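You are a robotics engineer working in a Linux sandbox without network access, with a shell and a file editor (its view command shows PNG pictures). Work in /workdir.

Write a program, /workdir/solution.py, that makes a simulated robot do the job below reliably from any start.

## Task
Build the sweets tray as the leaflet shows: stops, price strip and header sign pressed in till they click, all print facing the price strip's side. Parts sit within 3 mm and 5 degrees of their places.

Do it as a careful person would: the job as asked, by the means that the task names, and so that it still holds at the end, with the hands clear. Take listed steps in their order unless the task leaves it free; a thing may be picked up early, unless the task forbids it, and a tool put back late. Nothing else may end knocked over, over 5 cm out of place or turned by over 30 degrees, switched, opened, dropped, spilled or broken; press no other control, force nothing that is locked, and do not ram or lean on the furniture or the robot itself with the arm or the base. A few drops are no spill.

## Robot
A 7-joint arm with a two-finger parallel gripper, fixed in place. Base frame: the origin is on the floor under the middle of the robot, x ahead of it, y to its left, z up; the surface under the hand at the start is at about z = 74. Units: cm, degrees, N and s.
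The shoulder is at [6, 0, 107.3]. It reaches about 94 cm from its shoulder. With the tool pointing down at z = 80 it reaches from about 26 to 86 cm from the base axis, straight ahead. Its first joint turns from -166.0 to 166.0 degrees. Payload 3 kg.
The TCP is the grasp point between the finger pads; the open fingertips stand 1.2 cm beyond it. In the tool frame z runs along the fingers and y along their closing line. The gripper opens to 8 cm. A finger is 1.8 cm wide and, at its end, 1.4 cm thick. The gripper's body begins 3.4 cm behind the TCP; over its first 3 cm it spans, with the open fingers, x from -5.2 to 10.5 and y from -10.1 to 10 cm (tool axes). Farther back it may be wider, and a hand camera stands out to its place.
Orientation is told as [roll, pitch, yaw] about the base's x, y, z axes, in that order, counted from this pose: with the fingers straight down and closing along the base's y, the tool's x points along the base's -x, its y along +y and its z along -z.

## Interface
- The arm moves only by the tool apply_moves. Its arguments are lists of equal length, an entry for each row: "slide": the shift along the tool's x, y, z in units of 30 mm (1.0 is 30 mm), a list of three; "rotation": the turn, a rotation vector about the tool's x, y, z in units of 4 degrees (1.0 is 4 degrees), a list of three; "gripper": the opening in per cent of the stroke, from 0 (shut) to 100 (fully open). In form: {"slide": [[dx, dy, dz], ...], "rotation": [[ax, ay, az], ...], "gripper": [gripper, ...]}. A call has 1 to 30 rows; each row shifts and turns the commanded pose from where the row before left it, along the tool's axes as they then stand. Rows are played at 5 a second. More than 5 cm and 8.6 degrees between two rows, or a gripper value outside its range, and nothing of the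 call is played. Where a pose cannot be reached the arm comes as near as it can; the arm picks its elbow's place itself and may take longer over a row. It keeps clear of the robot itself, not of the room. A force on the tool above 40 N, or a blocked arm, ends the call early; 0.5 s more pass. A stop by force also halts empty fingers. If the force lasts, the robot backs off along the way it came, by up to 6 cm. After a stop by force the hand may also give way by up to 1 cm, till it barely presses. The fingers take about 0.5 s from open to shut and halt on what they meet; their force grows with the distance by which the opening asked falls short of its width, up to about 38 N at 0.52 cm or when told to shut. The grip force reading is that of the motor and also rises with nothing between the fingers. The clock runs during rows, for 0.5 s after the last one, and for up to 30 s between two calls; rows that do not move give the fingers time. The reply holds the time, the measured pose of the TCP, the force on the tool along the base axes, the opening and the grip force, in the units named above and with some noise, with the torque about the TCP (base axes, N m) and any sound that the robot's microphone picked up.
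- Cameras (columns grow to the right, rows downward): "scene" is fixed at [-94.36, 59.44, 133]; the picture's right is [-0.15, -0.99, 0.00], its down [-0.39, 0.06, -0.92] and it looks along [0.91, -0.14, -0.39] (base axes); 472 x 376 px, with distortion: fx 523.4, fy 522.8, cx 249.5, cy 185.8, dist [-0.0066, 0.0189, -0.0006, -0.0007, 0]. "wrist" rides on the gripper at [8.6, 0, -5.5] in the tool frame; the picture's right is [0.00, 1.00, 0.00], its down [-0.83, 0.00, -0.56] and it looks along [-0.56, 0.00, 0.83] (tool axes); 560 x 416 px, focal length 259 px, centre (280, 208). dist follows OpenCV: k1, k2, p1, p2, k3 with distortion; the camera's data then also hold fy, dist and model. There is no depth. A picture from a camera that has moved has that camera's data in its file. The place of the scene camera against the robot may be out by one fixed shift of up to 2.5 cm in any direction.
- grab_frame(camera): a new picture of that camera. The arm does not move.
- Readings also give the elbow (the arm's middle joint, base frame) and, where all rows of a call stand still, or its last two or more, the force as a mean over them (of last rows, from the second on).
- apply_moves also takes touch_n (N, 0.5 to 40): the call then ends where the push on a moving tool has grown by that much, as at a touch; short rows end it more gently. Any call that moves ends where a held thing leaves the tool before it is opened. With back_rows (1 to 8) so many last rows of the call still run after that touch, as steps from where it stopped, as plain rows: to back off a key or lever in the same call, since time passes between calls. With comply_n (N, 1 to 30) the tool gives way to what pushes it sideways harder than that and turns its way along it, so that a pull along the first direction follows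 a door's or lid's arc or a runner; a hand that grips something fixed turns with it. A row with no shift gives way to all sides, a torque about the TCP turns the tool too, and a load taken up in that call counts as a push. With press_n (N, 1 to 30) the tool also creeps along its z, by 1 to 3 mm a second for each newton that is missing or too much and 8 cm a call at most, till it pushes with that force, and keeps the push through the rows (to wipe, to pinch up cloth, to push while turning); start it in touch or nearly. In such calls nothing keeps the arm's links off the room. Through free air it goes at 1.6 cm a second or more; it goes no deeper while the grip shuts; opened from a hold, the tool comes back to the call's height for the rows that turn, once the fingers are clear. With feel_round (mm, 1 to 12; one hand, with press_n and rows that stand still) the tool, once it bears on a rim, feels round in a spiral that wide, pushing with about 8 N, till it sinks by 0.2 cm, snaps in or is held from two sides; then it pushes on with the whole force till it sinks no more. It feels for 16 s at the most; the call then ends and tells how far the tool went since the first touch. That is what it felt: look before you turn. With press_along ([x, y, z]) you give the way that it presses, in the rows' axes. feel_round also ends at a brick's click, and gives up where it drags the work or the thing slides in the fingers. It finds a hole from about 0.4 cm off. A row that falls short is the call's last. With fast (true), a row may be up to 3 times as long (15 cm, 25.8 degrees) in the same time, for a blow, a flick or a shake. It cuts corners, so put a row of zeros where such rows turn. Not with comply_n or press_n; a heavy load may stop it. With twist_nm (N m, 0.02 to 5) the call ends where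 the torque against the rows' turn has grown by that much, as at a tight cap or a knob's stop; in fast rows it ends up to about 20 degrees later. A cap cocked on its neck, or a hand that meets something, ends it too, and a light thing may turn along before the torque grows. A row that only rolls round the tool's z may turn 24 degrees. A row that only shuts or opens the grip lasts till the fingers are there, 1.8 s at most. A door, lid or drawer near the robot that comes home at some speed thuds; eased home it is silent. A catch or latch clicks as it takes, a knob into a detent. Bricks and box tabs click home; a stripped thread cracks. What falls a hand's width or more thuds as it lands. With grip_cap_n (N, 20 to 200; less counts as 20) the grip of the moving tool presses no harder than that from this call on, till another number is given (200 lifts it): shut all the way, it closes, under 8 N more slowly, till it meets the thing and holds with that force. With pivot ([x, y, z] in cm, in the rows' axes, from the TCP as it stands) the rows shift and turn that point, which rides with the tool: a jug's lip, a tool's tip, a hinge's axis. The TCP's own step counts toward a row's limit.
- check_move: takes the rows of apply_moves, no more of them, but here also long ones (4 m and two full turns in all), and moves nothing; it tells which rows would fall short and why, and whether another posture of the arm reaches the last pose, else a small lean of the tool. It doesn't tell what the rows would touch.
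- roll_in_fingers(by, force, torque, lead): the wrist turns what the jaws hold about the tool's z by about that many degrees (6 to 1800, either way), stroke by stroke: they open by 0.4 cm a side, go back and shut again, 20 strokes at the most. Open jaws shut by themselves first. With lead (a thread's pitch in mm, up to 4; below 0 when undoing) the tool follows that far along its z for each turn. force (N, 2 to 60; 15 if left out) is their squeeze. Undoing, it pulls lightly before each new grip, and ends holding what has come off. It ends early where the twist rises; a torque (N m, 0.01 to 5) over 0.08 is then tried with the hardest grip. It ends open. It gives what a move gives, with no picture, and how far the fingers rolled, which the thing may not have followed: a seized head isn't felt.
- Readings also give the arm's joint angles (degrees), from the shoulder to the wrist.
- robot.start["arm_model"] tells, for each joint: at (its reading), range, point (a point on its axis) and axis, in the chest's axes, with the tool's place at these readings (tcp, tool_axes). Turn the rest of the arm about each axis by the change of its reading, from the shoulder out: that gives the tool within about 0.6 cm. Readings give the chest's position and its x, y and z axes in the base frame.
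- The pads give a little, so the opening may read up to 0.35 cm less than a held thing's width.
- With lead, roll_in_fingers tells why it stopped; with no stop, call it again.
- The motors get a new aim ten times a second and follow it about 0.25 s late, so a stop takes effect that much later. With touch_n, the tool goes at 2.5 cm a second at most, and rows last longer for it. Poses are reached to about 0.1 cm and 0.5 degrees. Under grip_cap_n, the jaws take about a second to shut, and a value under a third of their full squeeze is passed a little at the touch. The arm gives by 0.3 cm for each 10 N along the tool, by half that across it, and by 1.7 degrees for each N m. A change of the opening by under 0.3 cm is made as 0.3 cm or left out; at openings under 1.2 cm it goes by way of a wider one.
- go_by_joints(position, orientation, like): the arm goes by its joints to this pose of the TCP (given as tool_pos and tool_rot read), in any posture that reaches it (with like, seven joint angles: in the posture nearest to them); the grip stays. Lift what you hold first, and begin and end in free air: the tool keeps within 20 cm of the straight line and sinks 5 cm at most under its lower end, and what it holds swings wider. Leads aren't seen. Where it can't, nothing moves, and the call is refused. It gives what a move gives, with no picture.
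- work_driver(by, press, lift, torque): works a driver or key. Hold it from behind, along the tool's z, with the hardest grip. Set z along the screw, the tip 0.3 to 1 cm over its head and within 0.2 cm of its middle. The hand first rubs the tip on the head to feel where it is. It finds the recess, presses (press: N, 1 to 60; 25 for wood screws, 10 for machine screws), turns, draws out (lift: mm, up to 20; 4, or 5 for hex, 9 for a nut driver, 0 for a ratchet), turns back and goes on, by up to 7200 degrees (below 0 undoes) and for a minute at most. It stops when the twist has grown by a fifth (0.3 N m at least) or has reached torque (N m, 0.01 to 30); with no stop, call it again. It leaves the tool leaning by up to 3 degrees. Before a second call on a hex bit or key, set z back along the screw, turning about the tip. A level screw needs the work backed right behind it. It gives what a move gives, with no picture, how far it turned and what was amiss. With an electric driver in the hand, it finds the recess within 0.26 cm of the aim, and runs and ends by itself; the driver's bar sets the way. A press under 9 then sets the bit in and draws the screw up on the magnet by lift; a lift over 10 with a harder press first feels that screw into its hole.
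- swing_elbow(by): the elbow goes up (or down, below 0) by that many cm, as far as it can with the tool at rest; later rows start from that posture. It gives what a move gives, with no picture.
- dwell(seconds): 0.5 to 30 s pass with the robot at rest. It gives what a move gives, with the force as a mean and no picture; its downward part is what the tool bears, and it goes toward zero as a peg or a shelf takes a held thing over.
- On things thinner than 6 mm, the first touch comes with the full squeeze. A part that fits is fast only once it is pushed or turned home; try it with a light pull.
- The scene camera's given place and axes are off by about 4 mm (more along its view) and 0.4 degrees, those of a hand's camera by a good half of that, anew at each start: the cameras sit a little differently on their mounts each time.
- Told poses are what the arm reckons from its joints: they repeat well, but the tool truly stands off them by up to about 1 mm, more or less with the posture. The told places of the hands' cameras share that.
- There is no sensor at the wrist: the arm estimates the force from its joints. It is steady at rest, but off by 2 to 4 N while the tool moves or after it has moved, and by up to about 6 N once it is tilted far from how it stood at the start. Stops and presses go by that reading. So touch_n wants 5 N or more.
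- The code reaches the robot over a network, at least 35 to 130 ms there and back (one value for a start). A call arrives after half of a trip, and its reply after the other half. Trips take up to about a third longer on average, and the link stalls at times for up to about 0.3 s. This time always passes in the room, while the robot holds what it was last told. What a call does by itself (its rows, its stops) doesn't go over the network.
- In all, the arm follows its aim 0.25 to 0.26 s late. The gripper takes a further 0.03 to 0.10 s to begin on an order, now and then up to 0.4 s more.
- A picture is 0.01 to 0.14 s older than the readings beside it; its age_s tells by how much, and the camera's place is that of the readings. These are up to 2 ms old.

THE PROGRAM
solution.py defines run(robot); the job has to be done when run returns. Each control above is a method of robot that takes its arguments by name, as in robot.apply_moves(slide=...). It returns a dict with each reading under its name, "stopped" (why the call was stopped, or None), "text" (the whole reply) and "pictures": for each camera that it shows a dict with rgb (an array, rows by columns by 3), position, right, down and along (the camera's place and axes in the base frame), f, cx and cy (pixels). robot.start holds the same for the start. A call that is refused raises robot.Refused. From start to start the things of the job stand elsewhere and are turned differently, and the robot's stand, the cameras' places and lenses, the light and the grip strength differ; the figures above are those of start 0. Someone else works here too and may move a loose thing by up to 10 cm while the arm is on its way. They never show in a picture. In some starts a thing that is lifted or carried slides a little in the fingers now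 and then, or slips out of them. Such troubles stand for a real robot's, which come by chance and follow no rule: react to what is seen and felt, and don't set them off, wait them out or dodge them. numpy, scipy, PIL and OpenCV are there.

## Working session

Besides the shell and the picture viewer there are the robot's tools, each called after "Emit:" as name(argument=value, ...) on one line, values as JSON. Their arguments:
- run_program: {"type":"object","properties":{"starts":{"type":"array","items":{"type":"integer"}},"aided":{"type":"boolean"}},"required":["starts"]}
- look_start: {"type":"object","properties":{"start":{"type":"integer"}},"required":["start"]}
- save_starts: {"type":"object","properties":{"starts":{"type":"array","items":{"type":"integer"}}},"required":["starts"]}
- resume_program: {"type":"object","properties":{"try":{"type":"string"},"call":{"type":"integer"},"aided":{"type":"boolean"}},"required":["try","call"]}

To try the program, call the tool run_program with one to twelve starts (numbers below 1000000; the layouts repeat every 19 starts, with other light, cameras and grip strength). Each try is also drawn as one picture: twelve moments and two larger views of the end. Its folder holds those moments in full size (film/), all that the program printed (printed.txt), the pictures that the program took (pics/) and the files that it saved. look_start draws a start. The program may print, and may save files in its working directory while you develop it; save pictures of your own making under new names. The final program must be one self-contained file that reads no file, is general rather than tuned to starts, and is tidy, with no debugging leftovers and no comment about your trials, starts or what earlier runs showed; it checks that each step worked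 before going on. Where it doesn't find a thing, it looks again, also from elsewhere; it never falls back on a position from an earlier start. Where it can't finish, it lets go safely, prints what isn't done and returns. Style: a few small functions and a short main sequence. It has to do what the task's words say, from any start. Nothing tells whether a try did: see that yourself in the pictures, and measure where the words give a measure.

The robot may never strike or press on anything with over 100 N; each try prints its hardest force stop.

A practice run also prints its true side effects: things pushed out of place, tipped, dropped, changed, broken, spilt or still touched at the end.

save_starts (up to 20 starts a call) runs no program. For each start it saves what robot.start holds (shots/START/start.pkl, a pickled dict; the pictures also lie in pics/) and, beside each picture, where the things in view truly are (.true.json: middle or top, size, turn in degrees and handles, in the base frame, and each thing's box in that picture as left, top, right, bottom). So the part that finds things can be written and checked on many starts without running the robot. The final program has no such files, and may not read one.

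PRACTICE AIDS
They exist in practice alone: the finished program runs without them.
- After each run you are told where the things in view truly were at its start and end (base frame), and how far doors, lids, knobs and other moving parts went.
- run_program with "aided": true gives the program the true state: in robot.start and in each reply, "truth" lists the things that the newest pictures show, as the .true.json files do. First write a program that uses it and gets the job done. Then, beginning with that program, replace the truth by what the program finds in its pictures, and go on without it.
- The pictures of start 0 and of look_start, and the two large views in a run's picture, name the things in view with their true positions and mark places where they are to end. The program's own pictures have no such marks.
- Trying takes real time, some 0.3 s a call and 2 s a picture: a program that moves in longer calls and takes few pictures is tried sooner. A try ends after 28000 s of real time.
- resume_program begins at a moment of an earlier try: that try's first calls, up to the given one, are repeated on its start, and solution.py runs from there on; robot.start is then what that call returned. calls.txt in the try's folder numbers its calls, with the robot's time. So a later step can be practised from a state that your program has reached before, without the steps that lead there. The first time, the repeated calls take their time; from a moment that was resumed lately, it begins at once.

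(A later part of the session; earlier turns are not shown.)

Emit:
run_program(starts=[36,28,31,35,19,23,26,34,37,29,25,33], aided=true)

```text
start 36: the program ran to its end; ended at 946 s after 490 calls; force stops 1, the hardest at 40 N; side effects: none; picture: runs/019_start36/film.png
truly, at the start (base frame, cm): display tray base middle [50.8, 43.7, 75.5], turned -45.0 degrees; narrow notched rail middle [40.2, 33.1, 74.8], turned -45.0 degrees; wide notched rail middle [43.4, 21.6, 74.8], turned -39.0 degrees; lane divider middle [37.8, 75.7, 77.1], turned 47.0 degrees; lane divider middle [25.7, 56.5, 77.1], turned -44.0 degrees; lane divider middle [25.3, 62.7, 77.1], turned -44.0 degrees; lane divider middle [26.4, 71.7, 77.1], turned -54.0 degrees; spring pusher middle [63.6, 25.9, 76.9], turned -48.0 degrees; price tag middle [77.3, 0.6, 75.8], turned -156.0 degrees; spring pusher middle [65.0, 18.4, 76.9], turned -45.0 degrees; price tag middle [69.1, 5.1, 75.8], turned -56.0 degrees; spring pusher middle [81.5, 13.5, 76.9], turned -120.0 degrees; price tag middle [56.0, 10.0, 75.8], turned -95.0 degrees; front stop middle [10.6, 50.7, 74.5], turned 102.0 degrees; front stop middle [15.1, 63.8, 74.5], turned 137.0 degrees; front stop middle [17.6, 79.6, 74.5], turned -58.0 degrees
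truly, at the end (base frame, cm): display tray base middle [50.8, 43.7, 75.5], turned -45.0 degrees; narrow notched rail middle [54.9, 48.0, 76.6], turned -45.0 degrees; wide notched rail middle [46.4, 39.4, 76.6], turned -45.0 degrees; lane divider middle [58.5, 36.6, 78.9], turned 135.0 degrees; lane divider middle [48.6, 46.6, 78.9], turned -45.0 degrees; lane divider middle [53.6, 41.7, 78.9], turned -45.0 degrees; lane divider middle [43.6, 51.5, 78.9], turned 135.0 degrees; spring pusher middle [46.1, 49.0, 78.7], turned -45.0 degrees; price tag middle [39.0, 41.9, 78.4], turned -45.0 degrees; spring pusher middle [55.9, 39.1, 78.7], turned -45.0 degrees; price tag middle [44.0, 37.0, 78.4], turned -45.0 degrees; spring pusher middle [51.0, 44.0, 78.7], turned -45.0 degrees; price tag middle [48.9, 32.1, 78.4], turned -45.0 degrees; front stop middle [50.7, 33.8, 78.6], turned -45.0 degrees; front stop middle [45.7, 38.7, 78.6], turned -45.0 degrees; front stop middle [40.8, 43.7, 78.6], turned -45.0 degrees

start 28: the program ran to its end; ended at 878 s after 458 calls; force stops 1, the hardest at 40 N; side effects: none; picture: runs/019_start28/film.png
truly, at the start (base frame, cm): display tray base middle [50.8, 36.6, 75.5], turned -45.0 degrees; narrow notched rail middle [40.8, 25.9, 74.8], turned -47.0 degrees; wide notched rail middle [37.1, 18.7, 74.8], turned -44.0 degrees; lane divider middle [33.7, 51.6, 77.1], turned -37.0 degrees; lane divider middle [38.4, 47.5, 77.1], turned -44.0 degrees; lane divider middle [25.9, 69.7, 77.1], turned -41.0 degrees; lane divider middle [22.5, 52.4, 77.1], turned 104.0 degrees; spring pusher middle [75.4, -8.7, 76.9], turned 104.0 degrees; price tag middle [59.3, 10.4, 75.8], turned 138.0 degrees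; spring pusher middle [65.3, 16.7, 76.9], turned -42.0 degrees; price tag middle [54.4, 15.0, 75.8], turned -166.0 degrees; spring pusher middle [75.1, 4.8, 76.9], turned -45.0 degrees; price tag middle [62.7, 5.7, 75.8], turned 10.0 degrees; front stop middle [45.0, 59.8, 74.5], turned 132.0 degrees; front stop middle [31.2, 61.9, 74.5], turned 108.0 degrees; front stop middle [18.5, 33.8, 74.5], turned 154.0 degrees
truly, at the end (base frame, cm): display tray base middle [50.8, 36.7, 75.5], turned -45.0 degrees; narrow notched rail middle [54.9, 40.9, 76.6], turned 135.0 degrees; wide notched rail middle [46.4, 32.4, 76.6], turned -45.0 degrees; lane divider middle [48.6, 39.5, 78.9], turned 135.0 degrees; lane divider middle [58.4, 29.5, 78.9], turned 135.0 degrees; lane divider middle [43.6, 44.4, 78.9], turned 135.0 degrees; lane divider middle [53.5, 34.5, 78.9], turned -45.0 degrees; spring pusher middle [46.1, 41.9, 78.7], turned -45.0 degrees; price tag middle [39.1, 34.8, 78.4], turned -45.0 degrees; spring pusher middle [56.0, 32.0, 78.7], turned -45.0 degrees; price tag middle [44.0, 29.9, 78.4], turned -45.0 degrees; spring pusher middle [51.0, 37.0, 78.7], turned -45.0 degrees; price tag middle [49.0, 24.9, 78.4], turned -45.0 degrees; front stop middle [50.6, 26.7, 78.6], turned -45.0 degrees; front stop middle [40.7, 36.6, 78.6], turned -45.0 degrees; front stop middle [45.7, 31.7, 78.6], turned -45.0 degrees

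start 31: the program ran to its end; ended at 1185 s after 593 calls; force stops 0; side effects: none; picture: runs/019_start31/film.png
truly, at the start (base frame, cm): display tray base middle [71.8, -10.0, 75.5], turned -90.0 degrees; narrow notched rail middle [56.8, -10.0, 74.8], turned -90.0 degrees; wide notched rail middle [50.7, -9.5, 74.8], turned -94.0 degrees; lane divider middle [56.9, 23.2, 77.1], turned -4.0 degrees; lane divider middle [76.3, 10.8, 77.1], turned -94.0 degrees; lane divider middle [48.6, 13.8, 77.1], turned -174.0 degrees; lane divider middle [75.7, 30.7, 77.1], turned 122.0 degrees; spring pusher middle [64.0, -36.6, 76.9], turned -90.0 degrees; price tag middle [75.4, -30.6, 75.8], turned -106.0 degrees; spring pusher middle [67.2, -51.2, 76.9], turned 94.0 degrees; price tag middle [64.8, -28.2, 75.8], turned -18.0 degrees; spring pusher middle [53.1, -50.0, 76.9], turned -144.0 degrees; price tag middle [50.6, -27.2, 75.8], turned 98.0 degrees; front stop middle [68.4, 41.1, 74.5], turned -101.0 degrees; front stop middle [79.6, 18.7, 74.5], turned -77.0 degrees; front stop middle [65.9, 19.9, 74.5], turned 103.0 degrees
truly, at the end (base frame, cm): display tray base middle [71.8, -10.0, 75.5], turned -90.0 degrees; narrow notched rail middle [77.8, -10.0, 76.6], turned 90.0 degrees; wide notched rail middle [65.7, -10.0, 76.6], turned -90.0 degrees; lane divider middle [72.3, 0.5, 78.9], turned 90.0 degrees; lane divider middle [72.2, -13.5, 78.9], turned 90.0 degrees; lane divider middle [72.3, -20.5, 78.9], turned 90.0 degrees; lane divider middle [72.3, -6.5, 78.9], turned -90.0 degrees; spring pusher middle [72.3, -17.0, 78.7], turned -90.0 degrees; price tag middle [62.2, -3.1, 78.4], turned -90.0 degrees; spring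 pusher middle [72.3, -3.0, 78.7], turned -90.0 degrees; price tag middle [62.2, -10.0, 78.4], turned -90.0 degrees; spring pusher middle [72.2, -10.0, 78.7], turned -90.0 degrees; price tag middle [62.2, -17.0, 78.4], turned -90.0 degrees; front stop middle [64.7, -3.0, 78.6], turned -90.0 degrees; front stop middle [64.7, -10.0, 78.6], turned -90.0 degrees; front stop middle [64.7, -17.0, 78.6], turned -90.0 degrees

start 35: the program ran to its end; ended at 911 s after 488 calls; force stops 1, the hardest at 40 N; side effects: none; picture: runs/019_start35/film.png
truly, at the start (base frame, cm): display tray base middle [54.3, 33.1, 75.5], turned -45.0 degrees; narrow notched rail middle [43.1, 23.6, 74.8], turned -45.0 degrees; wide notched rail middle [39.0, 17.6, 74.8], turned -49.0 degrees; lane divider middle [43.2, 53.6, 77.1], turned 27.0 degrees; lane divider middle [59.7, 49.5, 77.1], turned -140.0 degrees; lane divider middle [28.4, 51.1, 77.1], turned -16.0 degrees; lane divider middle [31.8, 75.8, 77.1], turned 143.0 degrees; spring pusher middle [63.1, 14.1, 76.9], turned -24.0 degrees; price tag middle [65.1, 6.6, 75.8], turned 33.0 degrees; spring pusher middle [86.7, 7.0, 76.9], turned 31.0 degrees; price tag middle [62.5, -3.8, 75.8], turned 177.0 degrees; spring pusher middle [77.7, -1.3, 76.9], turned -42.0 degrees; price tag middle [77.2, 12.2, 75.8], turned -131.0 degrees; front stop middle [15.0, 59.5, 74.5], turned 41.0 degrees; front stop middle [32.4, 38.3, 74.5], turned 173.0 degrees; front stop middle [42.6, 72.7, 74.5], turned 160.0 degrees
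truly, at the end (base frame, cm): display tray base middle [54.3, 33.1, 75.5], turned -45.0 degrees; narrow notched rail middle [58.4, 37.3, 76.6], turned -45.0 degrees; wide notched rail middle [50.0, 28.8, 76.6], turned -45.0 degrees; lane divider middle [52.1, 35.9, 78.9], turned -44.0 degrees; lane divider middle [57.1, 31.0, 78.9], turned -45.0 degrees; lane divider middle [47.2, 40.9, 78.9], turned -45.0 degrees; lane divider middle [62.0, 26.1, 78.9], turned 135.0 degrees; spring pusher middle [54.6, 33.4, 78.7], turned -45.0 degrees; price tag middle [42.6, 31.3, 78.4], turned -45.0 degrees; spring pusher middle [59.5, 28.5, 78.7], turned -45.0 degrees; price tag middle [47.5, 26.3, 78.4], turned -45.0 degrees; spring pusher middle [49.6, 38.4, 78.7], turned -45.0 degrees; price tag middle [52.5, 21.4, 78.4], turned -45.0 degrees; front stop middle [44.3, 33.0, 78.6], turned -45.0 degrees; front stop middle [49.3, 28.1, 78.6], turned -45.0 degrees; front stop middle [54.3, 23.1, 78.6], turned -45.0 degrees

start 19: the program ran to its end; ended at 1004 s after 496 calls; force stops 0; side effects: none; picture: runs/019_start19/film.png
truly, at the start (base frame, cm): display tray base middle [41.5, 49.9, 75.5], turned 135.0 degrees; narrow notched rail middle [28.2, 37.3, 74.8], turned -41.0 degrees; wide notched rail middle [22.8, 33.6, 74.8], turned 131.0 degrees; lane divider middle [26.6, 60.2, 77.1], turned -39.0 degrees; lane divider middle [29.1, 71.4, 77.1], turned -38.0 degrees; lane divider middle [14.0, 62.2, 77.1], turned 126.0 degrees; lane divider middle [21.8, 75.4, 77.1], turned 111.0 degrees; spring pusher middle [46.7, 18.9, 76.9], turned -137.0 degrees; price tag middle [60.3, 12.3, 75.8], turned -18.0 degrees; spring pusher middle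 [55.8, 25.8, 76.9], turned 138.0 degrees; price tag middle [38.1, 16.4, 75.8], turned 70.0 degrees; spring pusher middle [70.1, 24.6, 76.9], turned -54.0 degrees; price tag middle [35.2, 22.0, 75.8], turned -164.0 degrees; front stop middle [11.3, 78.8, 74.5], turned -134.0 degrees; front stop middle [14.9, 51.0, 74.5], turned -176.0 degrees; front stop middle [8.4, 66.1, 74.5], turned 57.0 degrees
truly, at the end (base frame, cm): display tray base middle [41.5, 49.9, 75.5], turned 135.0 degrees; narrow notched rail middle [37.3, 45.6, 76.6], turned 135.0 degrees; wide notched rail middle [45.9, 54.2, 76.6], turned 135.0 degrees; lane divider middle [33.8, 57.0, 78.9], turned 135.0 degrees; lane divider middle [38.7, 51.9, 78.9], turned -45.0 degrees; lane divider middle [43.8, 47.1, 78.9], turned 135.0 degrees; lane divider middle [48.7, 42.2, 78.9], turned -45.0 degrees; spring pusher middle [36.4, 54.6, 78.7], turned 135.0 degrees; price tag middle [53.3, 51.7, 78.4], turned 135.0 degrees; spring pusher middle [41.3, 49.6, 78.7], turned 135.0 degrees; price tag middle [48.3, 56.7, 78.4], turned 135.0 degrees; spring pusher middle [46.2, 44.7, 78.7], turned 135.0 degrees; price tag middle [43.4, 61.6, 78.4], turned 135.0 degrees; front stop middle [41.7, 59.8, 78.6], turned 135.0 degrees; front stop middle [46.6, 54.9, 78.6], turned 135.0 degrees; front stop middle [51.6, 50.0, 78.6], turned -45.0 degrees

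start 23: the program ran to its end; ended at 988 s after 527 calls; force stops 0; side effects: none; picture: runs/019_start23/film.png
truly, at the start (base frame, cm): display tray base middle [60.4, 38.3, 75.5], turned -34.0 degrees; narrow notched rail middle [49.4, 24.7, 74.8], turned -41.0 degrees; wide notched rail middle [48.2, 15.9, 74.8], turned -48.0 degrees; lane divider middle [51.4, 55.7, 77.1], turned -43.0 degrees; lane divider middle [47.9, 61.9, 77.1], turned -62.0 degrees; lane divider middle [34.5, 60.6, 77.1], turned -33.0 degrees; lane divider middle [36.6, 75.5, 77.1], turned -88.0 degrees; spring pusher middle [67.0, 16.3, 76.9], turned -56.0 degrees; price tag middle [87.7, -7.2, 75.8], turned 3.0 degrees; spring pusher middle [76.9, 13.7, 76.9], turned -62.0 degrees; price tag middle [71.8, -3.7, 75.8], turned 48.0 degrees; spring pusher middle [84.5, 7.8, 76.9], turned 135.0 degrees; price tag middle [70.6, 2.8, 75.8], turned -45.0 degrees; front stop middle [36.9, 44.6, 74.5], turned 43.0 degrees; front stop middle [15.2, 64.2, 74.5], turned 60.0 degrees; front stop middle [39.4, 52.6, 74.5], turned 112.0 degrees
truly, at the end (base frame, cm): display tray base middle [60.4, 38.3, 75.5], turned -34.0 degrees; narrow notched rail middle [63.8, 43.2, 76.6], turned -34.0 degrees; wide notched rail middle [57.0, 33.3, 76.6], turned -34.0 degrees; lane divider middle [63.6, 36.7, 78.9], turned 145.0 degrees; lane divider middle [57.8, 40.6, 78.9], turned 145.0 degrees; lane divider middle [52.1, 44.7, 78.9], turned 145.0 degrees; lane divider middle [69.4, 32.8, 78.9], turned 145.0 degrees; spring pusher middle [66.5, 34.7, 78.7], turned -35.0 degrees; price tag middle [49.3, 34.4, 78.4], turned -34.0 degrees; spring pusher middle [60.7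, 38.7, 78.7], turned -35.0 degrees; price tag middle [55.1, 30.4, 78.4], turned -35.0 degrees; spring pusher middle [54.9, 42.6, 78.7], turned -35.0 degrees; price tag middle [60.8, 26.4, 78.4], turned -34.0 degrees; front stop middle [62.2, 28.5, 78.6], turned -34.0 degrees; front stop middle [50.6, 36.4, 78.6], turned -34.0 degrees; front stop middle [56.4, 32.5, 78.6], turned -34.0 degrees

start 26: the program ran to its end; ended at 1034 s after 531 calls; force stops 0; side effects: none; picture: runs/019_start26/film.png
truly, at the start (base frame, cm): display tray base middle [54.3, 47.2, 75.5], turned -45.0 degrees; narrow notched rail middle [43.4, 37.1, 74.8], turned -41.0 degrees; wide notched rail middle [51.8, 20.0, 74.8], turned -48.0 degrees; lane divider middle [38.8, 58.7, 77.1], turned -28.0 degrees; lane divider middle [25.6, 57.5, 77.1], turned -131.0 degrees; lane divider middle [32.7, 76.7, 77.1], turned -49.0 degrees; lane divider middle [26.4, 85.3, 77.1], turned 131.0 degrees; spring pusher middle [62.5, 24.6, 76.9], turned -44.0 degrees; price tag middle [75.1, 3.1, 75.8], turned 89.0 degrees; spring pusher middle [68.1, 20.9, 76.9], turned -47.0 degrees; price tag middle [84.3, 8.7, 75.8], turned 87.0 degrees; spring pusher middle [70.9, 14.0, 76.9], turned -50.0 degrees; price tag middle [81.6, 18.6, 75.8], turned 150.0 degrees; front stop middle [27.3, 40.6, 74.5], turned 110.0 degrees; front stop middle [21.7, 50.8, 76.3], turned 137.0 degrees; front stop middle [45.8, 77.1, 74.5], turned 176.0 degrees
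truly, at the end (base frame, cm): display tray base middle [54.3, 47.2, 75.5], turned -45.0 degrees; narrow notched rail middle [58.5, 51.5, 76.6], turned 135.0 degrees; wide notched rail middle [50.0, 42.9, 76.6], turned -45.0 degrees; lane divider middle [47.2, 55.0, 78.9], turned -45.0 degrees; lane divider middle [52.2, 50.1, 78.9], turned 135.0 degrees; lane divider middle [57.2, 45.1, 78.9], turned -45.0 degrees; lane divider middle [62.0, 40.1, 78.9], turned 135.0 degrees; spring pusher middle [59.6, 42.6, 78.7], turned -45.0 degrees; price tag middle [42.6, 45.4, 78.4], turned -45.0 degrees; spring pusher middle [54.6, 47.5, 78.7], turned -45.0 degrees; price tag middle [47.6, 40.4, 78.4], turned -45.0 degrees; spring pusher middle [49.7, 52.5, 78.7], turned -45.0 degrees; price tag middle [52.5, 35.5, 78.4], turned -45.0 degrees; front stop middle [49.3, 42.2, 78.6], turned -45.0 degrees; front stop middle [44.4, 47.2, 78.6], turned 135.0 degrees; front stop middle [54.3, 37.3, 78.6], turned -45.0 degrees

start 34: the program ran to its end; ended at 919 s after 469 calls; force stops 0; side effects: none; picture: runs/019_start34/film.png
truly, at the start (base frame, cm): display tray base middle [70.2, -12.9, 75.5], turned 180.0 degrees; narrow notched rail middle [52.7, -4.3, 74.8], turned -90.0 degrees; wide notched rail middle [45.1, -8.2, 74.8], turned -85.0 degrees; lane divider middle [75.8, 9.4, 77.1], turned -12.0 degrees; lane divider middle [57.4, 18.5, 77.1], turned 20.0 degrees; lane divider middle [87.3, 29.9, 77.1], turned 170.0 degrees; lane divider middle [76.7, 25.1, 77.1], turned 126.0 degrees; spring pusher middle [61.4, -29.1, 76.9], turned 96.0 degrees; price tag middle [56.0, -51.6, 75.8], turned 114.0 degrees; spring pusher middle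 [59.5, -36.9, 76.9], turned 82.0 degrees; price tag middle [45.7, -29.3, 75.8], turned -105.0 degrees; spring pusher middle [68.5, -47.8, 76.9], turned 93.0 degrees; price tag middle [55.1, -45.1, 75.8], turned 115.0 degrees; front stop middle [68.0, 16.3, 74.5], turned 176.0 degrees; front stop middle [63.7, 30.1, 74.5], turned -132.0 degrees; front stop middle [66.1, 4.6, 74.5], turned 157.0 degrees
truly, at the end (base frame, cm): display tray base middle [70.2, -12.9, 75.5], turned 180.0 degrees; narrow notched rail middle [70.2, -18.8, 76.6], turned 0.0 degrees; wide notched rail middle [70.3, -6.7, 76.6], turned 180.0 degrees; lane divider middle [66.8, -13.3, 78.9], turned 180.0 degrees; lane divider middle [73.8, -13.3, 78.9], turned 180.0 degrees; lane divider middle [59.8, -13.3, 78.9], turned 0.0 degrees; lane divider middle [80.7, -13.4, 78.9], turned 180.0 degrees; spring pusher middle [63.2, -13.3, 78.7], turned 180.0 degrees; price tag middle [77.3, -3.4, 78.4], turned -180.0 degrees; spring pusher middle [70.3, -13.3, 78.7], turned 180.0 degrees; price tag middle [70.3, -3.3, 78.4], turned 180.0 degrees; spring pusher middle [77.2, -13.3, 78.7], turned 180.0 degrees; price tag middle [63.3, -3.3, 78.4], turned -180.0 degrees; front stop middle [63.3, -5.7, 78.6], turned 0.0 degrees; front stop middle [77.3, -5.8, 78.6], turned 0.0 degrees; front stop middle [70.3, -5.7, 78.6], turned 0.0 degrees

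start 37: the program ran to its end; ended at 1028 s after 527 calls; force stops 0; side effects: none; picture: runs/019_start37/film.png
truly, at the start (base frame, cm): display tray base middle [40.1, 40.2, 75.5], turned -45.0 degrees; narrow notched rail middle [33.0, 25.4, 74.8], turned -41.0 degrees; wide notched rail middle [25.0, 23.6, 74.8], turned -45.0 degrees; lane divider middle [34.0, 61.9, 77.1], turned -43.0 degrees; lane divider middle [28.8, 74.2, 77.1], turned 48.0 degrees; lane divider middle [14.0, 60.7, 77.1], turned -41.0 degrees; lane divider middle [4.4, 69.2, 77.1], turned -112.0 degrees; spring pusher middle [52.6, 15.1, 76.9], turned 160.0 degrees; price tag middle [71.5, 21.3, 75.8], turned 162.0 degrees; spring pusher middle [70.3, 35.6, 76.9], turned -155.0 degrees; price tag middle [43.6, 10.8, 75.8], turned 122.0 degrees; spring pusher middle [63.5, 3.0, 76.9], turned 12.0 degrees; price tag middle [39.2, 7.4, 75.8], turned 125.0 degrees; front stop middle [26.6, 67.6, 74.5], turned -143.0 degrees; front stop middle [9.6, 39.7, 74.5], turned -4.0 degrees; price strip middle [4.6, 55.3, 74.9], turned -48.0 degrees
truly, at the end (base frame, cm): display tray base middle [40.1, 40.2, 75.5], turned -45.0 degrees; narrow notched rail middle [44.3, 44.4, 76.6], turned 135.0 degrees; wide notched rail middle [35.8, 35.9, 76.6], turned -45.0 degrees; lane divider middle [37.9, 43.0, 78.9], turned -45.0 degrees; lane divider middle [33.0, 48.0, 78.9], turned -45.0 degrees; lane divider middle [47.9, 33.1, 78.9], turned 135.0 degrees; lane divider middle [42.9, 38.1, 78.9], turned 135.0 degrees; spring pusher middle [45.4, 35.7, 78.7], turned -45.0 degrees; price tag middle [28.4, 38.4, 78.4], turned -45.0 degrees; spring pusher middle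 [40.4, 40.5, 78.7], turned -45.0 degrees; price tag middle [33.4, 33.4, 78.4], turned -45.0 degrees; spring pusher middle [35.5, 45.5, 78.7], turned -45.0 degrees; price tag middle [38.3, 28.5, 78.4], turned -45.0 degrees; front stop middle [30.2, 40.1, 78.6], turned -45.0 degrees; front stop middle [35.1, 35.2, 78.6], turned -45.0 degrees; front stop middle [40.1, 30.2, 78.6], turned -45.0 degrees

start 29: the program ran to its end; ended at 999 s after 511 calls; force stops 0; side effects: none; picture: runs/019_start29/film.png
truly, at the start (base frame, cm): display tray base middle [43.7, 43.7, 75.5], turned -45.0 degrees; narrow notched rail middle [34.8, 29.1, 74.8], turned -44.0 degrees; wide notched rail middle [27.1, 29.7, 74.8], turned -45.0 degrees; lane divider middle [0.9, 76.0, 77.1], turned 105.0 degrees; lane divider middle [22.2, 81.3, 77.1], turned -174.0 degrees; lane divider middle [33.3, 78.9, 77.1], turned -46.0 degrees; lane divider middle [15.0, 54.9, 77.1], turned 16.0 degrees; spring pusher middle [53.6, 27.1, 76.9], turned -32.0 degrees; price tag middle [72.5, 16.8, 75.8], turned -36.0 degrees; spring pusher middle [57.5, 18.5, 76.9], turned 140.0 degrees; price tag middle [60.4, 2.1, 75.8], turned -125.0 degrees; spring pusher middle [67.7, 9.0, 76.9], turned -132.0 degrees; price tag middle [42.8, 13.6, 75.8], turned 125.0 degrees; front stop middle [11.6, 68.0, 74.5], turned 121.0 degrees; front stop middle [36.0, 68.4, 74.5], turned -148.0 degrees; front stop middle [28.2, 62.5, 74.5], turned 3.0 degrees
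truly, at the end (base frame, cm): display tray base middle [43.7, 43.7, 75.5], turned -45.0 degrees; narrow notched rail middle [47.9, 47.9, 76.6], turned -45.0 degrees; wide notched rail middle [39.4, 39.4, 76.6], turned -45.0 degrees; lane divider middle [41.5, 46.5, 78.9], turned -45.0 degrees; lane divider middle [46.4, 41.5, 78.9], turned -45.0 degrees; lane divider middle [51.5, 36.6, 78.9], turned 135.0 degrees; lane divider middle [36.5, 51.4, 78.9], turned -45.0 degrees; spring pusher middle [48.9, 39.0, 78.7], turned -45.0 degrees; price tag middle [31.9, 41.9, 78.4], turned -45.0 degrees; spring pusher middle [44.0, 44.0, 78.7], turned -45.0 degrees; price tag middle [36.9, 36.9, 78.4], turned -45.0 degrees; spring pusher middle [39.0, 49.0, 78.7], turned -45.0 degrees; price tag middle [41.8, 32.0, 78.4], turned -45.0 degrees; front stop middle [33.7, 43.7, 78.6], turned 135.0 degrees; front stop middle [43.6, 33.8, 78.6], turned -45.0 degrees; front stop middle [38.6, 38.7, 78.6], turned -45.0 degrees

start 25: the program ran to its end; ended at 1005 s after 518 calls; force stops 1, the hardest at 40 N; side effects: none; picture: runs/019_start25/film.png
truly, at the start (base frame, cm): display tray base middle [50.8, 43.7, 75.5], turned -45.0 degrees; narrow notched rail middle [40.1, 33.0, 74.8], turned -48.0 degrees; wide notched rail middle [35.0, 29.8, 74.8], turned -42.0 degrees; lane divider middle [39.5, 62.7, 77.1], turned -74.0 degrees; lane divider middle [20.1, 57.2, 77.1], turned 40.0 degrees; lane divider middle [26.5, 84.8, 77.1], turned -161.0 degrees; lane divider middle [33.0, 75.8, 77.1], turned -54.0 degrees; spring pusher middle [78.9, 13.9, 76.9], turned -60.0 degrees; price tag middle [62.1, 28.1, 75.8], turned -94.0 degrees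; spring pusher middle [66.9, 16.2, 76.9], turned -69.0 degrees; price tag middle [75.3, -3.0, 75.8], turned -107.0 degrees; spring pusher middle [51.3, 12.1, 76.9], turned -156.0 degrees; price tag middle [68.3, 33.6, 75.8], turned -146.0 degrees; front stop middle [33.7, 52.5, 74.5], turned -39.0 degrees; front stop middle [13.7, 67.5, 74.5], turned -72.0 degrees; front stop middle [27.9, 58.6, 74.5], turned 152.0 degrees
truly, at the end (base frame, cm): display tray base middle [50.8, 43.7, 75.5], turned -45.0 degrees; narrow notched rail middle [55.0, 47.9, 76.6], turned -45.0 degrees; wide notched rail middle [46.4, 39.4, 76.6], turned -45.0 degrees; lane divider middle [48.6, 46.5, 78.9], turned 135.0 degrees; lane divider middle [43.7, 51.4, 78.9], turned -45.0 degrees; lane divider middle [58.5, 36.6, 78.9], turned -45.0 degrees; lane divider middle [53.5, 41.5, 78.9], turned -45.0 degrees; spring pusher middle [46.1, 49.0, 78.7], turned -45.0 degrees; price tag middle [39.0, 41.9, 78.4], turned -45.0 degrees; spring pusher middle [56.1, 39.1, 78.7], turned -45.0 degrees; price tag middle [44.0, 37.0, 78.4], turned -45.0 degrees; spring pusher middle [51.1, 44.1, 78.7], turned -45.0 degrees; price tag middle [49.0, 32.0, 78.4], turned -45.0 degrees; front stop middle [50.6, 33.8, 78.6], turned 135.0 degrees; front stop middle [45.7, 38.7, 78.6], turned -45.0 degrees; front stop middle [40.7, 43.7, 78.6], turned -45.0 degrees

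start 33: the program ran to its end; ended at 1036 s after 530 calls; force stops 1, the hardest at 40 N; side effects: none; picture: runs/019_start33/film.png
truly, at the start (base frame, cm): display tray base middle [47.2, 40.2, 75.5], turned -45.0 degrees; narrow notched rail middle [36.8, 29.5, 74.8], turned -44.0 degrees; wide notched rail middle [32.7, 24.5, 74.8], turned -41.0 degrees; lane divider middle [30.9, 52.7, 77.1], turned 129.0 degrees; lane divider middle [38.1, 63.1, 77.1], turned 42.0 degrees; lane divider middle [26.6, 60.2, 77.1], turned 122.0 degrees; lane divider middle [9.3, 71.9, 77.1], turned -10.0 degrees; spring pusher middle [49.1, 13.6, 76.9], turned -28.0 degrees; price tag middle [62.5, 28.5, 75.8], turned 18.0 degrees; spring pusher middle [62.6, 14.5, 76.9], turned 139.0 degrees; price tag middle [59.9, 2.1, 75.8], turned -17.0 degrees; spring pusher middle [75.5, 5.1, 76.9], turned 27.0 degrees; price tag middle [62.3, -4.8, 75.8], turned -149.0 degrees; front stop middle [28.1, 83.0, 74.5], turned 69.0 degrees; front stop middle [21.8, 68.0, 74.5], turned -10.0 degrees; front stop middle [19.0, 47.0, 74.5], turned 154.0 degrees
truly, at the end (base frame, cm): display tray base middle [47.2, 40.2, 75.5], turned -45.0 degrees; narrow notched rail middle [51.5, 44.3, 76.6], turned -45.0 degrees; wide notched rail middle [42.9, 35.9, 76.6], turned -45.0 degrees; lane divider middle [55.0, 33.0, 78.9], turned 134.0 degrees; lane divider middle [45.1, 43.0, 78.9], turned -45.0 degrees; lane divider middle [50.1, 38.0, 78.9], turned -45.0 degrees; lane divider middle [40.2, 48.0, 78.9], turned 135.0 degrees; spring pusher middle [52.5, 35.6, 78.7], turned -45.0 degrees; price tag middle [35.5, 38.4, 78.4], turned -45.0 degrees; spring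 pusher middle [47.5, 40.5, 78.7], turned -45.0 degrees; price tag middle [40.5, 33.4, 78.4], turned -45.0 degrees; spring pusher middle [42.6, 45.4, 78.7], turned -45.0 degrees; price tag middle [45.4, 28.4, 78.4], turned -45.0 degrees; front stop middle [47.2, 30.2, 78.6], turned -45.0 degrees; front stop middle [42.2, 35.2, 78.6], turned 135.0 degrees; front stop middle [37.3, 40.1, 78.6], turned 135.0 degrees
```

```bash
cd /workdir; for d in runs/019_*; do echo "== $d"; grep -hE "Trying|LOST|SLID|Stopped|built|real time|no click|feel round|DRAG|Traceback" $d/printed.txt | cut -c1-170; done
```

```text
== runs/019_start19
[   74 p16] LOST stop
[   94 p20] LOST stop
[  410 p63]   feel round [0.5, 1.3, 7.9] []
[  622 p88] LOST stop
Trying again: the stop is not where it was.
[  645 p92] LOST stop
The tray is built.
[ 1003 p139] real time 1179 cpu 111
== runs/019_start23
[  189 p32] LOST pusher
Trying again: the pusher is not where it was.
[  208 p36] LOST pusher
[  917 p130] LOST header
The tray is built.
[  988 p143] real time 1114 cpu 109
== runs/019_start25
[  582 p83] DRAG stop [ 33.8  52.5  74.5 -39.3   0.    1.   -0.1] [ 62.15  61.07  76.52  -0.     0.   -90.05] [-4.33  2.5   0.  ]
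[  609 p84] LOST stop
The tray is built.
[ 1005 p135] real time 1118 cpu 105
== runs/019_start26
[   85 p17] LOST pusher
Trying again: the pusher is not where it was.
[  105 p21] LOST pusher
[  577 p88] DRAG stop [ 45.8  77.1  74.5 176.    0.    1.   -0.1] [62.46 87.59 76.4  32.    0.12 90.21] [-4.33 -2.5   0.  ]
[  610 p89] LOST stop
[  955 p131] LOST header
The tray is built.
[ 1034 p144] real time 1135 cpu 103
== runs/019_start28
The tray is built.
[  878 p122] real time 1042 cpu 94
== runs/019_start29
[  374 p57] LOST divider
Trying again: the divider is not where it was.
[  394 p61] LOST divider
The tray is built.
[  999 p135] real time 1128 cpu 108
== runs/019_start31
Trying again: the arm was stopped on its way.
[  377 p58] LOST divider
[  400 p62] LOST divider
[  837 p112]   in hand [-0.09  0.    1.74  0.05 -0.56  0.  ] [0.52 0.71 0.37 0.28] ('SLID', array([1.05, 0.94, 0.92, 0.74])) w 0.29 err [ 0.   0.  -0.1] tilt 0/0
[ 1102 p142]   in hand [ 0.11 -0.02  0.59  0.11 10.85 -0.13] [0.46 0.56 0.18 0.26] ('SLID', array([0.94, 0.91, 0.71, 0.78])) w 0.35 
[ 1109 p143] LOST header
The tray is built.
[ 1185 p156] real time 1287 cpu 129
== runs/019_start33
[  101 p19]   in hand [ 0.13 -0.    0.24 -0.28 -2.8   0.28] [0.64 0.88 0.33 0.37] ('SLID', array([1.04, 0.91, 0.86, 0.74])) w 4.07 err [-0.1  0.  -0.1] tilt 3/3
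[  291 p47] LOST divider
Trying again: the divider is not where it was.
[  311 p51] LOST divider
[  619 p92] DRAG stop [28.2 82.9 74.5 69.8 -0.   1.  -0.1] [74.58 86.67 76.33 32.    0.25 90.44] [ 2.5  -4.33  0.  ]
[  646 p93] LOST stop
[  664 p97] DRAG stop [  30.4   79.3   74.5 -111.1    0.    -1.    -0.1] [72.37 83.77 76.09 16.    0.15 90.55] [-2.5  -4.33  0.  ]
[  696 p98] LOST stop
[  808 p113]   in hand [-0.01  0.01  1.59 -0.09 -0.13  0.04] [0.63 0.78 0.38 0.38] ('SLID', array([0.99, 0.92, 0.82, 0.7 ])) w 0.27 err [0.1 0.  0.1] tilt 0/2
[  905 p124]   in hand [ 0.09 -0.    0.37  0.03 -0.33 -0.02] [0.66 0.8  0.33 0.41] ('SLID', array([0.97, 0.86, 0.71, 0.7 ])) w 4.52 err [0. 0. 0.] tilt 1/0
The tray is built.
[ 1036 p145] real time 1137 cpu 111
== runs/019_start34
[  393 p60] LOST divider
The tray is built.
[  918 p126] real time 1084 cpu 116
== runs/019_start35
[   93 p20] LOST blue tag
The tray is built.
[  911 p134] real time 1059 cpu 102
== runs/019_start36
[  867 p117] LOST header
The tray is built.
[  945 p130] real time 1101 cpu 99
== runs/019_start37
The tray is built.
[ 1028 p134] real time 1224 cpu 117
```

```bash
cd /workdir && for s in 23 26 36 31; do echo "== $s"; grep -B14 -A14 "LOST header" runs/019_start$s/printed.txt | grep -v travel | cut -c1-230; done
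```

```text
== 23
[  869 p123]   gripped 4.51 4.6 38.6 [-0.8, -0.1, 1.5] [-0.02  0.02 -0.04  0.    0.1  -0.29]
[  878 p124]   in hand [-0.01 -0.03 -0.02  0.07 -0.36  0.  ] [0.91 0.85 0.69 0.59]  w 4.51 err [0.1 0.  0. ] tilt 0/0
[  882 p125]   in hand [-0.01 -0.02 -0.02  0.04 -0.43 -0.02] [0.92 0.85 0.69 0.6 ]  w 4.51 err [0.1 0.1 0.1] tilt 0/0
[  882 p125]   aimed [-0.01 -0.03  0.01  0.19 -0.12  0.12]
[  886 p125]   inserted left 0.07 False [-0.01 -0.01  0.07  0.19 -0.12  0.12] [-4.4, -1.1, 7.3] []
[  891 p126]   check yellow tag [-0.01  0.07  0.03  0.01 -0.   -0.17] [2.74 0.88 0.86] [2.42 0.47 0.95]
[  891 p126] MOVE header [ 88.7  26.3  79.2 -74.9  -0.   -0.    1. ] cost 7.1 grip [0.  0.  9.4] 0.42 lean 0 skew (0, 22) ('header', 0, 9.1, 0.15)
[  903 p128]   gripped 0.38 0.42 39.0 [-0.6, -0.8, 1.4] [ 0.08  0.02 -0.    0.2  -0.02 -0.08]
[  910 p129]   in hand [ 0.01 -0.04  0.02  0.05 -0.14 -0.07] [1.27 0.91 0.88 0.92]  w 0.38 
[  914 p129]   set down False [-1.3, -0.6, 0.8] 0.01
[  917 p129]   found header [ 73.5   5.   79.2 -90.    0.    0.    1. ] None 
[  917 p130] LOST header
[  932 p134]   detect header 11 [2.66 0.91 0.76]
[  932 p134]   found header [ 73.6   5.   79.2 -89.9  -0.    0.    1. ] None 
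[  932 p134] MOVE header [ 73.6   5.   79.2 -89.9  -0.    0.    1. ] cost 3.6 grip [0.  0.  9.4] 0.42 lean 0 skew (0, 0) ('header', 0, 9.1, 0.15)
[  946 p136]   gripped 0.38 0.42 38.8 [-0.1, -0.5, 1.8] [ 0.06 -0.05 -0.06  0.07 -0.11  0.38]
[  955 p137]   in hand [-0.02  0.03  0.03 -0.02 -0.06 -0.08] [1.22 0.91 0.94 0.86]  w 0.38 
[  959 p138]   in hand [-0.02  0.03  0.03 -0.07 -0.09 -0.07] [1.25 0.88 0.97 0.89]  w 0.38 
[  959 p138]   aimed [-0.1   0.04  0.    0.03  0.23  0.08]
[  963 p138]   inserted left 0.19 False [0.   0.03 0.19 0.03 0.13 0.08] [-3.7, -3.1, 8.6] []
== 26
[  902 p124]   gripped 4.51 4.6 42.0 [-2.7, -1.2, 0.8] [ 0.03  0.02  0.01 -0.   -0.1  -0.08]
[  912 p125]   in hand [-0.03 -0.06 -0.01  0.12 -0.24 -0.05] [0.97 0.8  0.7  0.66]  w 4.51 err [0.1 0.  0. ] tilt 0/0
[  916 p126]   in hand [-0.04 -0.05  0.    0.11 -0.51 -0.05] [1.01 0.83 0.72 0.69]  w 4.51 err [0. 0. 0.] tilt 0/0
[  918 p126]   aimed [-0.03 -0.01 -0.01 -0.15 -0.1   0.18]
[  922 p126]   inserted left 0.06 False [-0.01 -0.01  0.06 -0.05 -0.2   0.08] [-2.7, -2.6, 6.3] []
[  926 p127]   check green tag [ 0.01  0.01  0.03 -0.01  0.    0.49] [2.76 0.83 0.93] [2.45 0.49 0.96]
[  926 p127] MOVE header [ 83.4  34.1  79.2 -59.4  -0.    0.    1. ] cost 6.7 grip [0.  0.  9.4] 0.42 lean 0 skew (0, -22) ('header', 0, 9.1, 0.15)
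[  940 p129]   gripped 0.36 0.42 41.9 [-0.2, -0.5, -0.7] [0.11 0.04 0.04 0.   0.18 0.06]
[  948 p130]   in hand [ 0.1  -0.02  0.1  -0.2   0.04  0.05] [1.21 0.86 0.78 0.88]  w 0.36 
[  951 p130]   set down True [-2.7, -0.4, 1.3] 0.09
[  955 p130]   found header [ 71.5  17.   79.2 -45.    0.    0.    1. ] None 
[  955 p131] LOST header
[  970 p135]   detect header 14 [2.81 0.92 0.89]
[  970 p135]   found header [ 71.4  17.1  79.2 -45.1   0.    0.    1. ] None 
[  970 p135] MOVE header [ 71.4  17.1  79.2 -45.1   0.    0.    1. ] cost 3.6 grip [0.  0.  9.4] 0.42 lean 0 skew (0, 0) ('header', 0, 9.1, 0.15)
[  989 p137]   gripped 0.36 0.42 41.8 [-1.0, -0.4, 1.2] [-0.08  0.01 -0.06  0.12  0.32 -0.19]
[  997 p138]   in hand [-0.01  0.02  0.04 -0.24 -0.   -0.1 ] [1.22 0.89 0.95 0.86]  w 0.36 
[ 1001 p139]   in hand [ 0.01 -0.01  0.05 -0.25  0.05 -0.05] [1.25 0.86 0.98 0.89]  w 0.36 
[ 1004 p139]   aimed [-0.03 -0.03 -0.02 -0.01  0.13 -0.12]
[ 1008 p139]   inserted left 0.17 False [-0.03  0.01  0.17  0.09  0.03 -0.12] [-3.1, -1.8, 7.2] []
== 36
[  819 p110]   gripped 4.52 4.6 36.8 [-0.6, 2.9, 1.5] [-0.01 -0.01  0.04  0.3  -0.09  0.01]
[  825 p111]   in hand [ 0.01  0.06 -0.   -0.08 -0.22 -0.02] [0.97 0.85 0.71 0.66]  w 4.52 err [0. 0. 0.] tilt 0/1
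[  829 p112]   in hand [ 0.01  0.05 -0.   -0.04 -0.27 -0.07] [0.99 0.85 0.72 0.67]  w 4.52 err [0. 0. 0.] tilt 0/1
[  829 p112]   aimed [ 0.01  0.02  0.01  0.13  0.23 -0.02]
[  834 p112]   inserted left 0.02 False [-0.01  0.03  0.02  0.13 -0.07 -0.12] [-4.0, -1.2, 7.1] ['stops so far: 1, the hardest at 40 N']
[  839 p113]   check blue tag [-0.01  0.04  0.04 -0.01 -0.   -0.31] [2.72 0.84 0.88] [2.34 0.41 0.93]
[  839 p113] MOVE header [ 81.6  41.2  79.2 -43.   -0.    0.    1. ] cost 6.7 grip [0.  0.  9.4] 0.42 lean 0 skew (0, -22) ('header', 0, 9.1, 0.15)
[  851 p115]   gripped 0.37 0.42 37.0 [0.3, 1.0, 0.9] [ 0.05  0.04 -0.01  0.11 -0.19  0.19]
[  860 p116]   in hand [ 0.03  0.01  0.07 -0.08 -0.05  0.01] [1.23 0.87 0.9  0.88]  w 0.37 
[  863 p116]   set down False [-1.9, 0.9, 4.8] 0.04
[  867 p116]   found header [ 71.5  17.5  79.2 -45.    0.    0.    1. ] None 
[  867 p117] LOST header
[  884 p121]   detect header 13 [2.76 0.92 0.85]
[  884 p121]   found header [ 71.5  17.6  79.2 -45.2   0.    0.    1. ] None 
[  884 p121] MOVE header [ 71.5  17.6  79.2 -45.2   0.    0.    1. ] cost 3.6 grip [0.  0.  9.4] 0.42 lean 0 skew (0, 0) ('header', 0, 9.1, 0.15)
[  903 p123]   gripped 0.37 0.42 36.9 [-1.0, 0.2, 1.8] [-0.03  0.09 -0.09  0.22  0.   -0.13]
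[  912 p124]   in hand [-0.02 -0.    0.01 -0.11  0.06  0.02] [1.17 0.86 0.94 0.82]  w 0.37 
[  916 p125]   in hand [-0.02 -0.01  0.02 -0.07  0.19  0.02] [1.22 0.85 0.97 0.87]  w 0.37 
[  918 p125]   aimed [-0.02 -0.04  0.02 -0.18  0.18 -0.21]
[  921 p125]   inserted left 0.15 False [ 0.    0.01  0.15 -0.18  0.18 -0.11] [-1.7, -0.8, 6.1] ['stops so far: 1, the hardest at 40 N']
== 31
[ 1048 p136]   gripped 4.53 4.6 37.7 [-0.7, -1.6, 1.0] [ 0.06  0.04 -0.02 -0.1   0.3   0.18]
[ 1061 p137]   in hand [ 0.    0.03  0.02  0.03 -0.07 -0.07] [1.3  0.97 0.98 0.93]  w 4.53 err [-0.1  0.   0. ] tilt 0/0
[ 1065 p138]   in hand [-0.01  0.03  0.02 -0.03 -0.36 -0.02] [1.24 0.96 0.9  0.88]  w 4.53 err [-0.1  0.   0. ] tilt 0/0
[ 1065 p138]   aimed [-0.04 -0.02  0.   -0.2   0.07  0.11]
[ 1069 p138]   inserted left 0.04 False [ 0.03 -0.03  0.05 -0.3  -0.13 -0.19] [-1.2, 0.4, 6.1] []
[ 1073 p139]   check yellow tag [ 0.05 -0.04  0.01 -0.    0.    0.32] [2.86 0.9  0.96] [2.12 0.47 0.65]
[ 1073 p139] MOVE header [ 86.9 -37.1  79.2 -91.2  -0.    0.    1. ] cost 9.5 grip [-5.   0.   9.4] 0.42 lean 16 skew (0, -22) ('header', 0, 9.1, 0.15)
[ 1093 p141]   gripped 0.37 0.42 38.1 [0.6, -0.3, -0.3] [ 0.07 -0.01  0.01  0.3   0.37  0.15]
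[ 1102 p142]   in hand [ 0.11 -0.02  0.59  0.11 10.85 -0.13] [0.46 0.56 0.18 0.26] ('SLID', array([0.94, 0.91, 0.71, 0.78])) w 0.35 
[ 1106 p142]   set down True [0.9, 0.1, 1.0] -0.62
[ 1109 p142]   found header [ 58.5 -42.5  79.2 -90.    0.    0.    1. ] None 
[ 1109 p143] LOST header
[ 1125 p147]   detect header 13 [2.76 0.91 0.85]
[ 1125 p147]   found header [ 58.4 -42.6  79.2 -89.8  -0.    0.    1. ] None 
[ 1125 p147] MOVE header [ 58.4 -42.6  79.2 -89.8  -0.    0.    1. ] cost 3.6 grip [0.  0.  9.4] 0.42 lean 0 skew (0, 0) ('header', 0, 9.1, 0.15)
[ 1143 p149]   gripped 0.37 0.42 38.1 [0.0, -0.4, 0.0] [-0.03  0.04 -0.02 -0.18 -0.2   0.32]
[ 1152 p150]   in hand [-0.02 -0.02 -0.01 -0.02  0.13 -0.  ] [1.18 0.88 0.91 0.83]  w 0.37 
[ 1156 p151]   in hand [-0.   -0.01  0.   -0.03  0.21 -0.01] [1.27 0.87 0.96 0.92]  w 0.37 
[ 1156 p151]   aimed [ 0.03 -0.01 -0.02  0.09  0.12 -0.19]
[ 1160 p151]   inserted left 0.13 False [ 0.01  0.04  0.13  0.09  0.12 -0.09] [-2.8, 0.7, 3.8] []
```

```bash
cd /workdir && grep -B12 -A16 "Trying again: the arm" runs/019_start31/printed.txt | cut -c1-330; echo; grep -B10 -A8 "LOST divider" runs/019_start34/printed.txt | cut -c1-250; grep -h "40 N\|above 40\|force" runs/019_*/printed.txt | grep -v "grew\|grown" | cut -c1-260 | head -20
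```

```text
[  336 p53]   gripped 0.24 0.3 37.7 [1.4, 0.7, -0.2] [-0.07  0.07  0.02 -0.29  0.2  -0.05]
[  338 p53] travel [-12.  68.  85.  -0.  -0.  12.] top 16.4 end 4.0
[  348 p54]   in hand [ 0.   -0.03 -0.    0.07 -0.14  0.08] [0.96 0.97 0.75 0.68]  w 0.24 err [-0.1 -0.1  0. ] tilt 0/0
[  352 p55]   in hand [ 0.01 -0.03 -0.02 -0.03 -0.04 -0.04] [1.01 0.95 0.81 0.73]  w 0.24 err [-0.1  0.   0. ] tilt 0/0
[  352 p55]   aimed [ 0.05  0.04  0.03  0.01 -0.23 -0.17]
[  356 p55]   inserted left 0.01 False [ 0.02 -0.    0.01  0.01 -0.23 -0.17] [-2.0, -1.5, 4.3] []
[  360 p56]   check divider [ 0.03 -0.02  0.02 -0.   -0.05 -0.11] [2.75 0.88 0.88] [2.76 0.89 0.88]
[  360 p56] MOVE divider [48.5 13.8 77.1  5.6  0.  -0.   1. ] cost 4.5 grip [0.  0.  5.3] 0.3 lean 0 skew (0, 0) ('divider', 10.5, 0.4, 0)
[  360 p56] travel [  18.   45.   86.    0.   -0. -102.] top 13.3 end 0.0
[  373 p58]   gripped 0.24 0.3 38.3 [0.7, -0.5, 0.9] [ 0.03 -0.04 -0.04  0.   -0.1  -0.12]
[  375 p58] travel [-17.  69.  85.   0.   0.  17.] top 16.5 end 4.0
[  377 p58] TROUBLE  ['stopped in row 4: the held thing left the tool; the commanded pose is now the measured one']
Trying again: the arm was stopped on its way.
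[  377 p58] LOST divider
[  380 p58] travel [ 18.  43. 102.  -0.   0. -80.] top 28.0 end 0.0
[  385 p59] travel [ 18.  43. 102.  -0.   0.   0.] top 28.0 end 0.0
[  390 p60] travel [ 18.  43. 102.  -0.   0.  80.] top 28.0 end 0.0
[  394 p61] travel [ 18.  43. 102.  -0.   0. 170.] top 28.1 end 0.0
[  400 p62]   see strip show 0.55 paint 0.40 edges 0.50 moved 0.09 0.5 False 
[  400 p62]   detect divider 16 [2.7 1.  0.8]
[  400 p62]   found divider [51.3 13.8 75.8  0.8 -1.  -0.   0.2] None err [0. 0. 0.] tilt 76/75
[  400 p62] LOST divider
[  400 p62] travel [ 17.  45.  89.  -0.   0. 170.] top 28.0 end 0.0
[  408 p63] travel [17. 45. 89. -0.  0. 80.] top 14.9 end 0.0
[  412 p64] travel [17. 45. 89. -0.  0.  0.] top 14.8 end 0.0
[  417 p65] travel [ 17.  45.  89.  -0.   0. -80.] top 14.8 end 0.0
[  422 p66]   see strip show 1.01 paint 0.36 edges 0.45 moved 0.03 0.2 False 
[  422 p66]   detect divider 17 [2.8  0.99 0.81]
[  422 p66]   found divider [51.3 13.7 75.8  0.8 -1.  -0.   0.2] None err [ 0.  -0.1  0. ] tilt 76/75

[  352 p55]   aimed [ 0.03 -0.18 -0.   -0.77 -0.13 -0.  ]
[  356 p55]   inserted left 0.06 False [-0.08  0.    0.06 -0.47 -0.13 -0.  ] [-2.1, 2.1, 5.2] []
[  359 p56]   check divider [-0.03 -0.06  0.02  0.   -0.01  0.1 ] [2.68 0.95 0.74] [2.7  0.97 0.74]
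[  359 p56] MOVE divider [ 87.3  30.   77.1 170.2   0.   -0.    1. ] cost 7.5 grip [0.  0.  5.3] 0.3 lean 16 skew (0, 22) ('divider', 10.5, 0.4, 0)
[  359 p56] travel [20. 84. 85. 27.  4. 63.] top 13.4 end 0.0
[  378 p58]   gripped 0.26 0.3 39.6 [0.3, 0.5, 1.1] [ 0.06  0.04 -0.06 -0.09 -0.23 -0.32]
[  379 p58] travel [42. 68. 82. 11. 12. 48.] top 8.7 end 0.0
[  386 p59]   in hand [ 0.03 -0.08 -0.03  0.09 -0.24  0.04] [1.09 0.82 0.7  0.79]  w 0.26 err [0.  0.1 0. ] tilt 0/1
[  390 p59]   set down False [0.2, 0.5, 1.3] 0.03
[  393 p59]   found divider [ 56.5  45.5  77.1 180.    0.    0.    1. ] None err [ 0.   0.  -2.4] tilt 0/1
[  393 p60] LOST divider
[  393 p60] travel [ 42.  66.  90.  -0.   0. 170.] top 16.1 end 0.0
[  401 p61] travel [42. 66. 90. -0.  0. 80.] top 16.1 end 0.0
[  404 p62] travel [42. 66. 90. -0.  0.  0.] top 16.1 end 0.0
[  408 p63] travel [ 42.  66.  90.  -0.   0. -80.] top 16.1 end 0.0
[  412 p64]   detect divider 15 [2.63 0.96 0.73]
[  412 p64]   found divider [56.5 45.4 77.1  0.1  0.   0.   1. ] None err [0. 0. 0.] tilt 0/0
[  412 p64] MOVE divider [56.5 45.4 77.1  0.1  0.   0.   1. ] cost 3.6 grip [0.  0.  5.3] 0.3 lean 0 skew (0, 0) ('divider', 10.5, 0.4, 0)
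[  412 p64] travel [42. 68. 86.  0. -0. 48.] top 16.1 end 0.0
[  392 p63]   inserted left 1.38 True [-0.02 -0.1   1.38 -0.67 -0.09 -0.35] [-0.2, -1.8, 0.6] ["stopped in row 10: the force on the tool changed by as much as was asked; the commanded pose now lies on the row's line, as far along as the tool got"]
[  530 p77]   press 22 -0.1 [-1.5, -0.9, 2.9] ['heard: snap', "stopped in row 11: the force on the tool changed by as much as was asked; the commanded pose now lies on the row's line, as far along as the tool got"]
[  611 p86]   press 22 -0.11 [0.6, -1.7, 2.1] ['heard: snap', "stopped in row 11: the force on the tool changed by as much as was asked; the commanded pose now lies on the row's line, as far along as the tool got"]
[  784 p108]   press 22 -0.1 [-1.0, -2.1, 4.8] ['heard: snap', "stopped in row 13: the force on the tool changed by as much as was asked; the commanded pose now lies on the row's line, as far along as the tool got"]
[  838 p115]   press 22 0.0 [0.4, -1.4, 4.8] ["stopped in row 13: the force on the tool changed by as much as was asked; the commanded pose now lies on the row's line, as far along as the tool got"]
[  842 p115]   press 29 -0.12 [-1.4, -3.3, 6.6] ['heard: snap', "stopped in row 17: the force on the tool changed by as much as was asked; the commanded pose now lies on the row's line, as far along as the tool got"]
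[  983 p134]   press 22 -0.08 [-4.5, -2.2, 3.5] ['heard: snap', "stopped in row 11: the force on the tool changed by as much as was asked; the commanded pose now lies on the row's line, as far along as the tool got"]
[  510 p78]   inserted left 0.2 True [-0.04  0.01  0.2  -0.07  0.11 -0.04] [-0.4, -2.2, 2.2] ["stopped in row 13: the force on the tool changed by as much as was asked; the commanded pose now lies on the row's line, as far along as the tool got"]
[  514 p78]   press 22 -0.13 [-0.4, -1.1, 2.3] ['heard: snap', "stopped in row 12: the force on the tool changed by as much as was asked; the commanded pose now lies on the row's line, as far along as the tool got"]
[  592 p87]   press 22 -0.11 [-2.2, -0.1, 4.4] ['heard: snap', "stopped in row 12: the force on the tool changed by as much as was asked; the commanded pose now lies on the row's line, as far along as the tool got"]
[  693 p100]   press 22 -0.09 [-2.7, -2.3, 5.8] ['heard: snap', "stopped in row 13: the force on the tool changed by as much as was asked; the commanded pose now lies on the row's line, as far along as the tool got"]
[  754 p107]   press 22 -0.1 [-1.1, 0.4, 2.0] ['heard: snap', "stopped in row 12: the force on the tool changed by as much as was asked; the commanded pose now lies on the row's line, as far along as the tool got"]
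[  967 p138]   press 22 -0.12 [-4.5, -2.3, 4.5] ['heard: snap', "stopped in row 16: the force on the tool changed by as much as was asked; the commanded pose now lies on the row's line, as far along as the tool got"]
[  465 p69]   press 22 -0.12 [-2.0, -0.2, 1.4] ['heard: snap', "stopped in row 8: the force on the tool changed by as much as was asked; the commanded pose now lies on the row's line, as far along as the tool got"]
[  579 p82]   press 22 -0.09 [-0.6, 1.6, -0.5] ['heard: snap', "stopped in row 9: the force on the tool changed by as much as was asked; the commanded pose now lies on the row's line, as far along as the tool got"]
[  595 p84]   on it [ 0.06  0.06 -0.08] [-0.5, 0.4, 3.1] ["stopped in row 30: the force on the tool changed by as much as was asked; the commanded pose now lies on the row's line, as far along as the tool got"]
[  736 p100]   press 22 -0.11 [-0.8, 0.4, -1.0] ['heard: snap', "stopped in row 9: the force on the tool changed by as much as was asked; the commanded pose now lies on the row's line, as far along as the tool got"]
[  791 p107]   press 22 0.0 [-1.0, 1.9, 1.2] ["stopped in row 11: the force on the tool changed by as much as was asked; the commanded pose now lies on the row's line, as far along as the tool got"]
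[  794 p107]   press 29 -0.1 [-0.9, 1.5, 0.8] ['heard: snap', 'stops so far: 1, the hardest at 40 N', 'stopped in row 13: the force on the tool passed its limit at 40 N (the readings are from after the stop); the commanded pose is now the measured one']
[  829 p111]   inserted left -0.02 False [-0.04 -0.03 -0.02  0.13 -0.04 -0.01] [-2.5, -0.9, 6.2] ['stops so far: 1, the hardest at 40 N']
```

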